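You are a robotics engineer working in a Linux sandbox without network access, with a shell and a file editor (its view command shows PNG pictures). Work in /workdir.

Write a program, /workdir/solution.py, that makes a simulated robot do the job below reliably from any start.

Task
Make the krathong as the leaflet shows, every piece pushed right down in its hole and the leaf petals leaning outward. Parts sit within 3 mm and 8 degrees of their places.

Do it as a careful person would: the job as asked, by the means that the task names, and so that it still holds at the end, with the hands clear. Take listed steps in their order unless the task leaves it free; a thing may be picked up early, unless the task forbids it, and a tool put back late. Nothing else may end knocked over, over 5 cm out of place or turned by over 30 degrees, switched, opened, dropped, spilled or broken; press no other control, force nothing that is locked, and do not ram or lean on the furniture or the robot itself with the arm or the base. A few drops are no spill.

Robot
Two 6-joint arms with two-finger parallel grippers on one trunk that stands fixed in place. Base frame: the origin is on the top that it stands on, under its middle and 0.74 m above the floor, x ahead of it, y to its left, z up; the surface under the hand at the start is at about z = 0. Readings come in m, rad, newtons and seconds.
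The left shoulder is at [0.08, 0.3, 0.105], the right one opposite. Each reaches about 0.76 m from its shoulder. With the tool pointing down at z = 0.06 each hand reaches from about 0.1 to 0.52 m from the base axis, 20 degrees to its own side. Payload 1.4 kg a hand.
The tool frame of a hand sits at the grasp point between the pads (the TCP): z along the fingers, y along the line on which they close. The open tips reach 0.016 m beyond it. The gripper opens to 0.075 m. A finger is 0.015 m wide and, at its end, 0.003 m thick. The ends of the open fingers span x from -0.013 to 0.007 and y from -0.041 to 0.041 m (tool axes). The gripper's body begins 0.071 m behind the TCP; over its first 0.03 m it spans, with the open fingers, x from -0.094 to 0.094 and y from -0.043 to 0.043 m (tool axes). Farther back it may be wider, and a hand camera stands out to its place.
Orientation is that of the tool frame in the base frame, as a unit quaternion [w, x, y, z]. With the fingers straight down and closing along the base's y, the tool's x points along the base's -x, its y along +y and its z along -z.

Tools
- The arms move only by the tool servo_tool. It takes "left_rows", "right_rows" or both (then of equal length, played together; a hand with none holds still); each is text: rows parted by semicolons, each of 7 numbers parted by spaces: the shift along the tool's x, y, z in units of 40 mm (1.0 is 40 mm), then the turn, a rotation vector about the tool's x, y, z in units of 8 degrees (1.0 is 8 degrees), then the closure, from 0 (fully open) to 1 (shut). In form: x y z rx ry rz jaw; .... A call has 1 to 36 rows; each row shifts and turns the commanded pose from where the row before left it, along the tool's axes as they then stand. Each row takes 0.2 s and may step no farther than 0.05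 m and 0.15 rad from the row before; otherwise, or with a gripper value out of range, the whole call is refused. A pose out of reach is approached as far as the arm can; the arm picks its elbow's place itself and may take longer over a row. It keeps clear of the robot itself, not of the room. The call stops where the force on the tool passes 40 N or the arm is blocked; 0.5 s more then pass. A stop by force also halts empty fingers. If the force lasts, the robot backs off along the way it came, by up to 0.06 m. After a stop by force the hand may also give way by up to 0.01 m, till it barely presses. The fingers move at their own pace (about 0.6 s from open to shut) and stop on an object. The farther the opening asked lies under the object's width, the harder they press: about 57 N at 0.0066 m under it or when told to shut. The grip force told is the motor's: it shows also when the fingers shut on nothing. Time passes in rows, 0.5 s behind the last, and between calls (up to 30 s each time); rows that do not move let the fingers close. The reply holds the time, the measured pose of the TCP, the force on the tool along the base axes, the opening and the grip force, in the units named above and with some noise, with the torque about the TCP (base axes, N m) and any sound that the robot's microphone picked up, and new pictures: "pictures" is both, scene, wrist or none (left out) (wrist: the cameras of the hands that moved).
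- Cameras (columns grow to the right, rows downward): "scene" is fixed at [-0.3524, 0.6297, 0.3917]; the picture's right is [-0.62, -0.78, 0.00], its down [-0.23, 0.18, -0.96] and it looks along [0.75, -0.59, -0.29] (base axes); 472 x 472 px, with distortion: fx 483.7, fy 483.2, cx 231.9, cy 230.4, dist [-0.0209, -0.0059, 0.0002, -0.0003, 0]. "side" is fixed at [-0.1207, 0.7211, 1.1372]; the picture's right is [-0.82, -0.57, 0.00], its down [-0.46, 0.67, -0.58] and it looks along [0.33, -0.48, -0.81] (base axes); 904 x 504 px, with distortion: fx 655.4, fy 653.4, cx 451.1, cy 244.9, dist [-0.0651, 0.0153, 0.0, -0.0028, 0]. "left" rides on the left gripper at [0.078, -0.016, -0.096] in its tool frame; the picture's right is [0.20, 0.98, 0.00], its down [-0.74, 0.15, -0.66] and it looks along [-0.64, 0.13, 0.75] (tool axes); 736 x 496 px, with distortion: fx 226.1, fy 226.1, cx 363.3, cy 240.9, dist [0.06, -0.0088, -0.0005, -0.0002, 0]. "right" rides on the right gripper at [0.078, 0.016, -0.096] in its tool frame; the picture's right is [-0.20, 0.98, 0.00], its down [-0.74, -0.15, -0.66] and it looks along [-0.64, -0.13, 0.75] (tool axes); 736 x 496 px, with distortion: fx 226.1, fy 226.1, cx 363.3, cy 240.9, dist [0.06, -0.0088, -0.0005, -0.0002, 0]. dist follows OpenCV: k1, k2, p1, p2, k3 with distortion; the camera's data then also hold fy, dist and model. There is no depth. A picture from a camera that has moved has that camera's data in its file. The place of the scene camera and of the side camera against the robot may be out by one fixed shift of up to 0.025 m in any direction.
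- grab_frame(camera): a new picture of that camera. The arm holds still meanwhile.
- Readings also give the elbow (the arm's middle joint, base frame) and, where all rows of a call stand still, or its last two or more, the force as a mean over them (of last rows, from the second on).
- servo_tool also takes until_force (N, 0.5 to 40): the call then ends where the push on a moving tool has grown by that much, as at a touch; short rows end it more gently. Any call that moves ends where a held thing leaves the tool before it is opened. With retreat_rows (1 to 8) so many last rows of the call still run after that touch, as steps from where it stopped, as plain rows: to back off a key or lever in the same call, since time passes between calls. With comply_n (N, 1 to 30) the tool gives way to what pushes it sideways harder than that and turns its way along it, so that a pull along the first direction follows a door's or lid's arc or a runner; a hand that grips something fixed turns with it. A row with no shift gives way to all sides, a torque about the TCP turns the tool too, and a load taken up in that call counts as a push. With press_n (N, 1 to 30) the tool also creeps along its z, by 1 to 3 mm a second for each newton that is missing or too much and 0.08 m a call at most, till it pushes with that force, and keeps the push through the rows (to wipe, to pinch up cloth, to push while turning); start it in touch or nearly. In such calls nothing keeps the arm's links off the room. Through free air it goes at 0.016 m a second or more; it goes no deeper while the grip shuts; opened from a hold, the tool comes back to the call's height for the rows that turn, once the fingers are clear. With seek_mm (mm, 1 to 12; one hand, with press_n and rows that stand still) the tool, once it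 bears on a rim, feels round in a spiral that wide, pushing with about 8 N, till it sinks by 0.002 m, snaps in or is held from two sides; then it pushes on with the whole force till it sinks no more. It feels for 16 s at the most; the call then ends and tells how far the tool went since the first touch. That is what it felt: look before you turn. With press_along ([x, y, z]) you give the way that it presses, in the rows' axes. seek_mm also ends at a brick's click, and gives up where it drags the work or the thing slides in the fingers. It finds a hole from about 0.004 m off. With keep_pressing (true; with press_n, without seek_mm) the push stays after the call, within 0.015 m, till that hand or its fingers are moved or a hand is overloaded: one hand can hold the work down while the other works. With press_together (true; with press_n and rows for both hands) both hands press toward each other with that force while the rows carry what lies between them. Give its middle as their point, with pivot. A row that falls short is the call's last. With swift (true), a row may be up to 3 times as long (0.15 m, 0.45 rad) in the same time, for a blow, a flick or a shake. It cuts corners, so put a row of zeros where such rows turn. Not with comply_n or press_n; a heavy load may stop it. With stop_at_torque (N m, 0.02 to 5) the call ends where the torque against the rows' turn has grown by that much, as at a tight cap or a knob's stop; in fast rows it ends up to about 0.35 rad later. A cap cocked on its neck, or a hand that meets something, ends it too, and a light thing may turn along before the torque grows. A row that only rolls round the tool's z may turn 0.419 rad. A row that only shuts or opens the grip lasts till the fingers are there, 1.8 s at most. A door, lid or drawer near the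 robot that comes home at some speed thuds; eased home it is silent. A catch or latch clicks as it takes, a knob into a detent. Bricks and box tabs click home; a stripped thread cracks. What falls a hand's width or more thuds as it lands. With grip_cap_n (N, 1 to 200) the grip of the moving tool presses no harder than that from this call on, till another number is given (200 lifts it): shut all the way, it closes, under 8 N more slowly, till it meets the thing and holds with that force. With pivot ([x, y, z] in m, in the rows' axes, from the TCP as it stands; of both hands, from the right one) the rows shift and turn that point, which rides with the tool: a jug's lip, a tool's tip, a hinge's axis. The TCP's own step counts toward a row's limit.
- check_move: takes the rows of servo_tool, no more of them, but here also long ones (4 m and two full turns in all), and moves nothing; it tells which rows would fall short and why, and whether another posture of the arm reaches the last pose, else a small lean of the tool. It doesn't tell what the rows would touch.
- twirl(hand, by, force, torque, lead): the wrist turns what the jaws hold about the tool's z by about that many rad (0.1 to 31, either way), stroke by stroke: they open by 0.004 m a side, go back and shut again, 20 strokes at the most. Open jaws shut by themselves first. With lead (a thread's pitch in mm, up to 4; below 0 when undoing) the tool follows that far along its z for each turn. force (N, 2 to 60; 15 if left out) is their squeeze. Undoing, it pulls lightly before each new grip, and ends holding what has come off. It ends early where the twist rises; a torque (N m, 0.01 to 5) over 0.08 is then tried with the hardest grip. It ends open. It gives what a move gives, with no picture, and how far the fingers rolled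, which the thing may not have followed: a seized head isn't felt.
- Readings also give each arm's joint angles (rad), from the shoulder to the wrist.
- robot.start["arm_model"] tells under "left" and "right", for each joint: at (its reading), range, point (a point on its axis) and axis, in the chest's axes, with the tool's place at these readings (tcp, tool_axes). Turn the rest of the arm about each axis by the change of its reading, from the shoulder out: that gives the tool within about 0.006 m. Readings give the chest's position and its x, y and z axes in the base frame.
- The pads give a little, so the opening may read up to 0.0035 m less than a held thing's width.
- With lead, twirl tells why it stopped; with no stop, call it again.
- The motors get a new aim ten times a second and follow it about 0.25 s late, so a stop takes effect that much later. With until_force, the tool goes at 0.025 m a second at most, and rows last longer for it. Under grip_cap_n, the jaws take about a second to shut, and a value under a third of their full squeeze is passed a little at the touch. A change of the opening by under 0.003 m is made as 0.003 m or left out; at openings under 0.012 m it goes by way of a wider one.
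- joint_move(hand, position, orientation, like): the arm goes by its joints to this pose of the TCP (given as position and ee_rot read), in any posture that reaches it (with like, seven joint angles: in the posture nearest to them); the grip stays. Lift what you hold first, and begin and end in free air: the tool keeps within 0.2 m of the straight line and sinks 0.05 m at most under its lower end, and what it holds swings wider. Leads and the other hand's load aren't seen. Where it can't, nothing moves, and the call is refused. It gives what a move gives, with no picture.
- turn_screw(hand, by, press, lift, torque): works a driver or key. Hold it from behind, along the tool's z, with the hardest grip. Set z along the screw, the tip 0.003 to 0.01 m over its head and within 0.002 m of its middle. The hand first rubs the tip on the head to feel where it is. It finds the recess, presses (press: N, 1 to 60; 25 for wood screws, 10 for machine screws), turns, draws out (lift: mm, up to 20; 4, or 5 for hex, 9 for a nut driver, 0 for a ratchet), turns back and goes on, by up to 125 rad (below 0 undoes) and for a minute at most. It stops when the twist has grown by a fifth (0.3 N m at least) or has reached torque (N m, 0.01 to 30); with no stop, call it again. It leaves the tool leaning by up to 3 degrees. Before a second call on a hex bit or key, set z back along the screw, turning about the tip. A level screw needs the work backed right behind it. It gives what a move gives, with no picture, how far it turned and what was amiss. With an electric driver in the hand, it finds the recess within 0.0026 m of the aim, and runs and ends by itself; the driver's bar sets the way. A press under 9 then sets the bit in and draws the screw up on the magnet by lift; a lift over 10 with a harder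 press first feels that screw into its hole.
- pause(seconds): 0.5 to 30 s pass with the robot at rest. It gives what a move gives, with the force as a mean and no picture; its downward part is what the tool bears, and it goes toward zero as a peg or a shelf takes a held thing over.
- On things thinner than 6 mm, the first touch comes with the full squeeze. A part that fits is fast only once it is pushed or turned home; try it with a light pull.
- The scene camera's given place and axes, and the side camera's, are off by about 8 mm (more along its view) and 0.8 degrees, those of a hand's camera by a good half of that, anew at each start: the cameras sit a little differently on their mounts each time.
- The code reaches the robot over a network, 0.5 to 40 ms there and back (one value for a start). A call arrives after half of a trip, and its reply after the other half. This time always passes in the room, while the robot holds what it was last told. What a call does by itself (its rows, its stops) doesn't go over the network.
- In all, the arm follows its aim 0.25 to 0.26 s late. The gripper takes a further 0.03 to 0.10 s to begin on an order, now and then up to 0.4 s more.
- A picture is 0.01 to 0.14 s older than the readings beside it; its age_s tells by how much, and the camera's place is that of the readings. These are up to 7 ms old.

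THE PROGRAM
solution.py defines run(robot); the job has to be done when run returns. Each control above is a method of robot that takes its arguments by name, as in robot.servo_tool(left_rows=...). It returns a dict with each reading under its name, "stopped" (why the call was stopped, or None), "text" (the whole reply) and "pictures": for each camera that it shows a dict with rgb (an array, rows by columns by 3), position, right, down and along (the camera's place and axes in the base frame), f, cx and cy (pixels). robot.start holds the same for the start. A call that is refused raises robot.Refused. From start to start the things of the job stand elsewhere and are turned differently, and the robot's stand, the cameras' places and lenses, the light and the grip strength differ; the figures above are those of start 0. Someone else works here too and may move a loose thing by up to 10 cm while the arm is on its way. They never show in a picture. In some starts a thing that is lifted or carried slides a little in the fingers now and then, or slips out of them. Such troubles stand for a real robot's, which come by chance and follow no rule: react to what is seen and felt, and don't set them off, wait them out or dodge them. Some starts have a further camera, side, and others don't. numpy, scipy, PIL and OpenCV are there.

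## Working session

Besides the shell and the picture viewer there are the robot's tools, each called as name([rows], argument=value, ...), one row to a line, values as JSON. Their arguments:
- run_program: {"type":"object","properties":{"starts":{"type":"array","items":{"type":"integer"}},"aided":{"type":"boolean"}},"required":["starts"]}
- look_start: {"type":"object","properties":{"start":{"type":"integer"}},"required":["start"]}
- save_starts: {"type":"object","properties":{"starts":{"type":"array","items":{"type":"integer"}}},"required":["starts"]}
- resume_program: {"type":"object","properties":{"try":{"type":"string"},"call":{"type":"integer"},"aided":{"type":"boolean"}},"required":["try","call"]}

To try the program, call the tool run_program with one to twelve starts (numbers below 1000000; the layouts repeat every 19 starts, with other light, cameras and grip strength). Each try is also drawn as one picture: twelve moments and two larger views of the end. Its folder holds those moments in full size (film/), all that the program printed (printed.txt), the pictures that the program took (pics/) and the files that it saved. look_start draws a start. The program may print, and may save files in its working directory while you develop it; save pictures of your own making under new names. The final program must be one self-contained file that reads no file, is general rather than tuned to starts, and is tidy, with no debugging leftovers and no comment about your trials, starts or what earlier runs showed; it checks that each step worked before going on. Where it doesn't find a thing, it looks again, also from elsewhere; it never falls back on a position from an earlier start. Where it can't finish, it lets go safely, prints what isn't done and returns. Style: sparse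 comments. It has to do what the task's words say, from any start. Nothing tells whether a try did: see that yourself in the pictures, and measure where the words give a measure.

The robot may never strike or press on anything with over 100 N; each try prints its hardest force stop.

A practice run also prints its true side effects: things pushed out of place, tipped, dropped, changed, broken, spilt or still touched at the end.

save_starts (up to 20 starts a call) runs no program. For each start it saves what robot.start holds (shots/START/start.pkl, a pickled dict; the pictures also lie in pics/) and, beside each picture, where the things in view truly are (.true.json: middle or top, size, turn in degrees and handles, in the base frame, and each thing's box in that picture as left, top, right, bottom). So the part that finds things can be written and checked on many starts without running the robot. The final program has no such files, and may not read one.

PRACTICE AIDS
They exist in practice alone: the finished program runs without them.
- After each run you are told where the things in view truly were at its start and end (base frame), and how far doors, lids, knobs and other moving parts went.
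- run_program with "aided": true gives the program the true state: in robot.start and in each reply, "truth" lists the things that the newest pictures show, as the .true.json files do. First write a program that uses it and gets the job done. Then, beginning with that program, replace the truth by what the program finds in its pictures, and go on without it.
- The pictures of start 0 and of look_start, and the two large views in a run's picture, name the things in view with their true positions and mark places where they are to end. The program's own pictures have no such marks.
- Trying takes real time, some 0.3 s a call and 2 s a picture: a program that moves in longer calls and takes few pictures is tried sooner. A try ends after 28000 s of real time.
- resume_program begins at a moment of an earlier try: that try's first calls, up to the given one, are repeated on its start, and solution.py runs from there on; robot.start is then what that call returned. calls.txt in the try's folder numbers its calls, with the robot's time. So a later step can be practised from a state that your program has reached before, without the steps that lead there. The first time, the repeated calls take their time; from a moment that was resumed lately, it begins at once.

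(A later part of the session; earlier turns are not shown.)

```bash
cd /workdir && wc -l prog/*.py
```

```text
   175 prog/a_kin.py
   350 prog/b_fit.py
   140 prog/c_model.py
   362 prog/d_rig.py
   172 prog/e_see.py
   229 prog/f_find.py
   241 prog/g_scout.py
   443 prog/h_plan.py
   370 prog/i_work.py
   118 prog/j_job.py
  2600 total
```

```bash
cd /workdir && cat prog/i_work.py
```

```text
# ---------------------------------------------------------------- taking and setting pieces

JAW_STIFFNESS, PUSH = 5.3 / MM, 36 * DEG
STEADY = 0.4 * MM, 0.08 * DEG
CREEP, JOLT = (0.1 * MM, 0.3 * DEG), ((0.6 * MM, 0.2 * MM, 0.6 * MM), (0.5 * DEG, 1.5 * DEG, 0.5 * DEG))
SLIP = (3 * MM, MM, 3 * MM), (3 * DEG, 10 * DEG, 3 * DEG)
# How a held piece may have moved: along its axis in mm, and about the line between the fingers in degrees.
SLIPS = [(0, 0), (4, 0), (-5, 0), (0, 12), (0, -12), (8, 0), (4, 20), (4, -20), (-10, 0), (0, 30), (0, -30),
         (0, 50), (0, -50), (0, 75), (0, -75)]
GOOD = {'petal': 0.7, 'marigold': 0.63, 'amaranth': 0.63, 'candle': 0.63, 'incense': 0.66}


def off_place(kind, T):
    """How far, and by what angle, a piece is from its place, given its pose in the hole's frame."""
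    return norm(T[:3, 3]), norm(rotvec(T)) if kind == 'petal' else np.arccos(min(T[2, 2], 1))


def in_place(kind, T):
    far, wide = off_place(kind, T)
    return far < (3.3 if kind == 'marigold' else 2.6) * MM and wide < 7.5 * DEG


def tip_doubt(piece):
    """By how much, and in which level direction, the place of a fitted piece's tip is least sure."""
    J = piece.T[:2, :3] @ np.hstack([np.eye(3), np.cross(np.eye(3), TIP).T])
    variances, ways = np.linalg.eigh(J @ piece.node.cover @ J.T)
    return np.sqrt(variances[1]), np.r_[ways[:, 1], 0]


class Worker(Planner):
    """Handles one piece at a time, and checks each step in the pictures."""

    def __init__(self, robot):
        super().__init__(robot)
        self.stale, self.attempt = False, None

    def fix(self, arms, pieces, holders=()):
        """Takes pictures, and fits the hands' poses and these pieces to them."""
        views = [self.look(arm) for arm in arms]
        for view in views:
            if view.arm.held:
                view.arm.held.node.parent = view.node
        others = self.things() + [arm.held for arm in arms if arm.held]
        matches = fit(views, self.pin(holders, STEADY) + pieces, others, (6, 3, 2, 1.5))
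        if holders and self.gone(matches, holders[0]):
            self.stale = True
            raise Setback('the base or a rack has been moved')
        for view in views:
            view.arm.drift = view.node.T @ inv(view.arm.tool()) @ view.arm.drift
        for piece in pieces:
            piece.quality = quality(matches, piece) - max(0.4 - tint_share(views, piece), 0) * (piece.kind != 'incense')
        return SimpleNamespace(views=views, matches=matches, others=others)

    def holders_near(self, spot):
        ranked = sorted((holder.distance(spot[None])[0], k) for k, holder in enumerate(self.holders()))
        return [self.holders()[k] for far, k in ranked if far < 0.12]

    def withdraw(self, arm, far=HOVER):
        """Moves the hand out of a tight place by the clearest straight way."""
        T = arm.tool()
        mix = np.linspace(0, 1, 5)[:, None]
        ways = mix * EZ - (1 - mix) * T[:3, 2]
        ways = unit(np.vstack([ways, np.repeat(ways, 8, 0) + RNG.normal(0, 0.3, (40, 3))]))
        q = arm.joints(shifted(T, far * np.array([0.1, 0.25, 0.5, 1])[:, None, None] * ways).reshape(-1, 4, 4))
        other = self.other(arm)
        things = self.obstacles() + [self.as_obstacle(other, margin=0)]
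        room = self.room(arm, np.nan_to_num(q).clip(Q_LOW, Q_HIGH), arm.width, things, self.load(arm), True)
        cost = np.log1p(np.exp(-room.clip(-5 * MM) / (2 * MM)).sum(1)) + 10 * (-slack(q)).clip(0) + 9 * (slack(q) < -0.14)
        cost = cost.reshape(4, -1).sum(0) + 0.5 * (np.arange(len(ways)) > 4)
        self.slide(arm, shifted(T, far * ways[np.argmin(cost)]), 5 * MM)

    def refit(self, arm, piece):
        """Looks at a loose piece from where the hand is."""
        piece.node.loosen(((2 * MM, 2 * MM, 0.4 * MM), (1.5 * DEG, 1.5 * DEG, 4 * DEG)))
        T, known = piece.T, piece.quality
        seen = self.fix([arm], [piece], self.holders_near(T[:3, 3]))
        if piece.quality < SURE[piece.kind] - 0.17:
            piece.node.reset(T)
            whole = len(piece.shape.outline(apply(inv(T), seen.views[0].eye()))[0])
            piece.quality = known * (agreement(seen.matches, piece)[1] < 0.3 * whole)
            if not piece.quality:
                raise Setback('the %s is not where it was' % piece.kind)
        piece.quality = max(piece.quality, known)

    def hold(self, arm, kind, T):
        """Notes a piece as held about like this."""
        arm.held = Piece(kind, T, ((2 * MM, 0.7 * MM, 2 * MM), (4 * DEG, 8 * DEG, 4 * DEG)))
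        arm.held.shape = piece_shape(kind, 1.0 if kind in STICKS else round(np.clip(arm.width / GRIPS[kind].width, 0.7, 1), 2))
        arm.held.node.cover = np.linalg.inv(arm.held.node.info)

    def poise(self, arm, kind, room):
        """The jaws shut in steps of 3 mm, and bite again after a faint touch. Opens them so that a step ends in a firm one."""
        starts = [width for width in GRIPS[kind].firm + MM * np.array([13, 10]) if width < room + 2 * MM]
        for width in starts * 2 or [room]:
            self.grip(arm, width, grip_cap_n=200)
            if abs(arm.width - width) < 0.3 * MM:
                break

    def close(self, arm, piece, room):
        """Shuts the fingers on a piece; tells whether they have it."""
        kind, grip = piece.kind, GRIPS[piece.kind]
        T = aligned(kind, inv(squared(kind, inv(piece.T) @ arm.tool())))
        for attempt in range(4):
            if kind not in STICKS:
                self.poise(arm, kind, room)
            self.grip(arm, 0, grip_cap_n=grip.force)
            if arm.width < 0.55 * grip.width:
                return False
            if kind in STICKS or 0.35 < arm.squeeze - 0.35 * grip.force < 3.6 + attempt:
                break
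        if kind not in STICKS:
            # An order this near to the jaws' own aim leaves them as they are.
            self.grip(arm, arm.width - arm.squeeze / JAW_STIFFNESS + 1.4 * MM)
        self.hold(arm, kind, T)
        return True

    def release(self, arm):
        """Opens the fingers; the piece is noted where they had it."""
        piece = Piece(arm.held.kind, arm.tool() @ arm.held.node.T, (2 * MM, 4 * DEG))
        piece.quality, arm.held = 0, None
        self.loose.append(piece)
        self.grip(arm, GRIPS[piece.kind].slack, grip_cap_n=200)
        return piece

    def buried(self, piece):
        """Whether a pose puts the piece's tip into the base where there is no hole."""
        tip = apply(inv(self.base.T) @ piece.T, TIP)
        return (self.base.shape.distance(tip[None])[0] < -1.5 * MM
                and min(norm((tip - T[:3, 3])[:2]) for _, T in HOLES) > 3 * MM)

    def check_hold(self, arm, arms, holders=(), touched=False):
        """Finds how the piece sits in the fingers; it may have slid, or swung about the line between them."""
        piece = arm.held
        piece.node.loosen(JOLT if touched else CREEP)
        before = piece.node.T
        seen = self.fix(arms, [piece], holders)

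        def finding(matches, doubt, fits):
            return evidence(matches, piece, doubt + 0.2 * self.buried(piece)), piece.node.T, piece.node.cover, fits

        found = [finding(seen.matches, 0, piece.quality)]
        for slide, angle in SLIPS:
            if max(found, key=lambda each: each[0])[3] > GOOD[piece.kind] and not (touched and len(found) < 3):
                break
            angle *= 0.4 * DEG if piece.kind == 'incense' else DEG
            piece.node.reset(swung(piece.kind, before, angle) @ pose(p=slide * MM * EZ), SLIP)
            matches = fit(seen.views, [piece], seen.others, (8, 5, 3, 2, 1.5), [view.node for view in seen.views])
            found.append(finding(matches, 0.06 + abs(angle) / (800 * DEG), quality(matches, piece)))
        _, piece.node.T, piece.node.cover, piece.quality = max(found, key=lambda each: each[0])
        pinched = in_pads(apply(piece.node.T, GRIPS[piece.kind].line)).max() > -2 * MM
        blind = piece.quality < SURE[piece.kind] - 0.17
        if arm.width < 0.55 * GRIPS[piece.kind].width or arm.squeeze < 0.6 and (blind or not pinched):
            self.release(arm)
            raise Setback('the %s has left the fingers' % piece.kind)
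        return seen

    def pick(self, plan):
        arm, piece, kind, grip = plan.arm, plan.piece, plan.piece.kind, GRIPS[plan.piece.kind]
        arm.asked, self.attempt = plan.width, piece.T @ plan.G
        self.travel(arm, arm.joints(backed(self.attempt, HOVER)), make_way=True)
        self.refit(arm, piece)
        plan = self.plan_pick(piece, arm, plan.outlook, 4, plan)
        if plan.risk > HOPELESS + 1:
            raise Setback('no room for the fingers')
        arm.asked, T = plan.width, piece.T @ plan.G
        centre = apply(piece.T, grip.line.mean(0))
        self.settle(arm, backed(T, 14 * MM), MM, PAD)
        self.refit(arm, piece)
        T = self.attempt = shifted(T, apply(piece.T, grip.line.mean(0)) - centre)
        tips = apply(T, PAD + np.outer([-0.5, 0.5], EY) * (plan.width + 3 * MM))
        low = clearance(tips - MM * EZ, self.holders()).min() < 1.5 * MM
        self.settle(arm, backed(T, 4 * MM), MM, PAD, 0.7)
        self.slide(arm, shifted(T, -MM * low * EZ), 3 * MM, 0.6)
        standing = self.in_hole(piece)
        if not self.close(arm, piece, plan.width):
            self.grip(arm, plan.width, grip_cap_n=200)
            piece.quality = 0
            raise Setback('the fingers missed the %s' % kind)
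        self.loose.remove(piece)
        if standing:
            self.slide(arm, shifted(T, (DEPTH + 5 * MM) * piece.T[:3, 2]), 3 * MM)
        self.withdraw(arm, 15 * MM if standing else 30 * MM)
        self.check_hold(arm, [arm])

    def shove(self, plan):
        """Pushes a lying piece along, with the fingers astride its end."""
        arm, piece, centre = plan.arm, plan.piece, plan.piece.centre
        arm.asked, self.attempt = plan.width, plan.path[0]
        self.travel(arm, arm.joints(backed(plan.path[0], HOVER)), make_way=True)
        self.refit(arm, piece)
        path = shifted(plan.path, (piece.centre - centre) * [1, 1, 0])
        self.settle(arm, backed(path[0], 10 * MM), MM, PAD)
        piece.quality = 0
        for k, T in enumerate(path):
            self.slide(arm, T, 4 * MM)
            piece.node.reset(shifted(plan.end, T[:3, 3] - path[-1, :3, 3]) if k else piece.T)
            self.settle(arm, T, 1.3 * MM, PAD, 0.5)
        self.slide(arm, shifted(T, 6 * MM * unit(path[0, :3, 3] - T[:3, 3])))
        self.withdraw(arm)

    def upright(self, arm, plan):
        """Swings the piece in the light grip, by short pushes of the other hand's finger tips."""
        helper, kind, goal = self.other(arm), arm.held.kind, lean(arm.held.node.T) - plan.swing

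        def next_push():
            rest = lean(arm.held.node.T) - goal
            swing = rest / (abs(rest) // PUSH + 1)
            return swing, arm.tool() @ pushing(kind, arm.held.node.T, swing, plan.R, np.linspace(0, 1, 4))

        self.travel(arm, plan.q, make_way=True)
        self.grip(helper, GRIPS[kind].fork)
        self.travel(helper, helper.joints(next_push()[1][0]))
        self.check_hold(arm, self.arms)
        self.settle(helper, next_push()[1][1], MM, NOSE)
        self.check_hold(arm, self.arms)
        for _ in range(4):
            swing, stops = next_push()
            self.slide(helper, stops[2:-2], 2.5 * MM, 0.4)
            self.hold(arm, kind, swung(kind, arm.held.node.T, swing))
            self.slide(helper, stops[-2], 4 * MM)
            self.check_hold(arm, self.arms, touched=True)
            if (lean(arm.held.node.T) - goal) * np.sign(plan.swing) < 7 * DEG:
                break
        self.slide(helper, stops[-1])
        self.check_hold(arm, self.arms)

    def lay_down(self, arm, outlook):
        T = self.plan_rest(arm, outlook)
        if T is None:
            raise Setback('no place to lay the %s down' % arm.held.kind)
        self.travel(arm, arm.joints(backed(T, HOVER)), make_way=True)
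        self.settle(arm, shifted(T, 4 * MM * EZ), 1.5 * MM)
        self.slide(arm, T, 2 * MM)
        self.grip(arm, GRIPS[self.release(arm).kind].wide)
        self.withdraw(arm)

    def watch(self, arm, T, hole, unsure):
        """Takes the other hand's camera to where it sees the hole and the piece over it, across the unsure direction."""
        helper, piece = self.other(arm), arm.held
        stands = arm.joints(np.array([T, shifted(T, 30 * MM * EZ), backed(T, HOVER)])).clip(Q_LOW, Q_HIGH)
        points = apply(hole, np.vstack([MOUTHS[piece.kind][::2], along(3 * MM * EZ, 35 * MM * EZ, 4 * MM)]))
        helper.asked = OPEN
        q = self.viewpoints(helper, hole[:3, 3] + 0.02 * EZ, (0.13, 0.26), (12, 65), 900,
                            [self.as_obstacle(arm, each, GRIPS[piece.kind].wide) for each in stands])
        if not len(q):
            return None
        eyes = (helper.tool(q) @ helper.mount())[:, :3, 3]
        seen = self.in_sight(helper, q, points, 40)
        hiding = [*arm.blockers(), *self.seated.values()]
        hiding += [Thing(piece.shape.solids[-1], arm.tool() @ piece.node.T)] * (piece.kind in FLOWERS)
        for eye, row in zip(eyes, seen):
            for thing in hiding:
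                row &= ~thing.crossed(eye, points, MM)
        rays = hole[:3, 3] - eyes
        worth = (seen.mean(1) + 0.05) * (0.15 + np.abs(np.cross(unit(rays), unsure)[:, 2])) / norm(rays)
        if piece.kind == 'petal':
            worth *= 0.2 + np.minimum(np.abs(unit(rays) @ hole[:3, 1]) / 0.45, 1)
        for k in np.argsort(-worth)[:4]:
            path = self.route(helper, q[k], self.obstacles(), 60)
            if path is not None:
                return self.run_through(helper, path)
        return None

    def locate(self, arm, T, hole):
        """Looks from new sides till the place of the held piece's tip is sure."""
        for _ in range(3):
            self.watch(arm, T, hole, tip_doubt(arm.held)[1])
            self.check_hold(arm, self.arms, [self.base])
            if tip_doubt(arm.held)[0] < 0.25 * MM and arm.held.quality > 0.5:
                break

    def seat(self, piece, k):
        self.loose.remove(piece)
        piece.node, piece.quality, self.seated[k] = Node(HOLES[k][1], parent=self.base.node), 1.0, piece
        self.base.shape = base_shape(tuple(sorted(self.seated)))

    def suspects(self, views, holes, unseen):
        """Those of the holes whose pieces the pictures show out of place; a hidden piece counts if `unseen`."""
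        found = []
        for k in holes:
            piece = self.seated[k]
            piece.node.reset(HOLES[k][1], ((0.6 * MM, 0.6 * MM, 3 * MM), 4 * DEG))
            matches = fit(views, [piece], self.things(), (5, 3, 2, 1.5), [self.base.node] + [view.node for view in views])
            fine = quality(matches, piece) > SURE[piece.kind] - 0.17 and in_place(piece.kind, inv(HOLES[k][1]) @ piece.node.T)
            if not fine and (unseen or agreement(matches, piece)[1] > 30):
                found.append(k)
        return found

    def inspect(self, holes):
        """Looks at seated pieces from new sides; one that is twice not seen in its place counts as loose again."""
        for first in (True, False):
            if holes:
                points, views = np.vstack([apply(self.hole(k), np.outer([0.01, 0.03], EZ)) for k in holes]), []
                others = [piece for k, piece in self.seated.items() if k not in holes]
                for arm in self.arms:
                    views += self.survey(arm, points, 2 + (len(holes) > 5), (0.17, 0.25), views, others)
                if self.gone(self.align(views), self.base):
                    self.stale = True
                    raise Setback('the base has been moved')
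                holes = self.suspects(views, holes, first)
        for k in holes:
            piece = self.seated.pop(k)
            piece.node, piece.quality = Node(piece.T), 0
            self.loose.append(piece)
        self.base.shape = base_shape(tuple(sorted(self.seated)))

    def set_in(self, arm, k, spin):
        """Feels the held piece's tip into a hole, takes it right down and lets go."""
        piece, kind, aside = arm.held, arm.held.kind, np.zeros(3)

        def goal(height):
            return shifted(self.hole(k) @ spin @ inv(piece.node.T), height * EZ)

        def tip():
            return apply(piece.T, TIP) - self.hole(k)[:3, 3]

        def lowest():
            for height in MM * np.array([-2, 0, 3, 6]):
                if np.isfinite(self.rate(arm, goal(height), GRIPS[kind].slack, self.obstacles(), DEPTH * EZ, HOPELESS + 2)):
                    return height
            raise Setback('the %s has turned in the fingers' % kind)

        self.attempt = goal(0)
        self.travel(arm, arm.joints(goal(DEPTH + 12 * MM)), make_way=True)
        self.check_hold(arm, [arm], [self.base])
        for attempt in range(9):
            if attempt % 3 == 0:
                self.locate(arm, goal(0), self.hole(k))
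            for _ in range(3):
                lowest()
                self.settle(arm, goal(DEPTH + 5 * MM), 0.8 * MM, apply(piece.node.T, TIP))
                read = apply(arm.tool() @ piece.node.T, TIP)
                self.check_hold(arm, self.arms, [self.base])
                if norm(apply(piece.T, TIP) - read) < 1.5 * MM:
                    break
            self.settle(arm, shifted(goal(DEPTH + 1.8 * MM), aside), 0.45 * MM, apply(piece.node.T, TIP), 0.6)
            self.slide(arm, shifted(goal(DEPTH - 5 * MM), aside), 0.5 * MM, 0.5)
            self.check_hold(arm, self.arms, [self.base], True)
            if tip()[2] < -2.5 * MM and norm(tip()[:2]) < 2.5 * MM:
                break
            aside = ((-0.35 * tip()).clip(-MM, MM) + RNG.normal(0, 0.12 * MM * min(attempt + 1, 4), 3)) * [1, 1, 0]
            self.slide(arm, shifted(arm.tool(), 10 * MM * EZ), 3 * MM)
            self.check_hold(arm, self.arms, [self.base], True)
        else:
            raise Setback('the %s did not go in' % kind)
        for _ in range(2):
            low = lowest()
            self.slide(arm, goal(low), 0.9 * MM, 0.4)
            self.check_hold(arm, self.arms, [self.base], True)
            if tip()[2] + DEPTH < max(low, 0) + 3 * MM:
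                break
        self.seat(self.release(arm), k)
        self.withdraw(arm)
        self.inspect(self.suspects(self.fix(self.arms, [], [self.base]).views, [k], True))

    def carry_on(self, arm):
        """Sets the held piece, uprighting it first where that helps; else lays it down for a better grasp."""
        outlook = self.outlook(arm.held.kind)
        for attempt in range(4):
            plan = self.plan_setting(arm, outlook, arm.held.node.T[None])[0]
            swing = attempt < 3 and plan.cost > outlook.demand.min() + 2.5 and self.plan_upright(arm, outlook, plan.cost)
            if not swing:
                break
            self.upright(arm, swing)
        if np.isfinite(plan.cost):
            self.set_in(arm, plan.hole, plan.spin)
        else:
            self.lay_down(arm, outlook)
```

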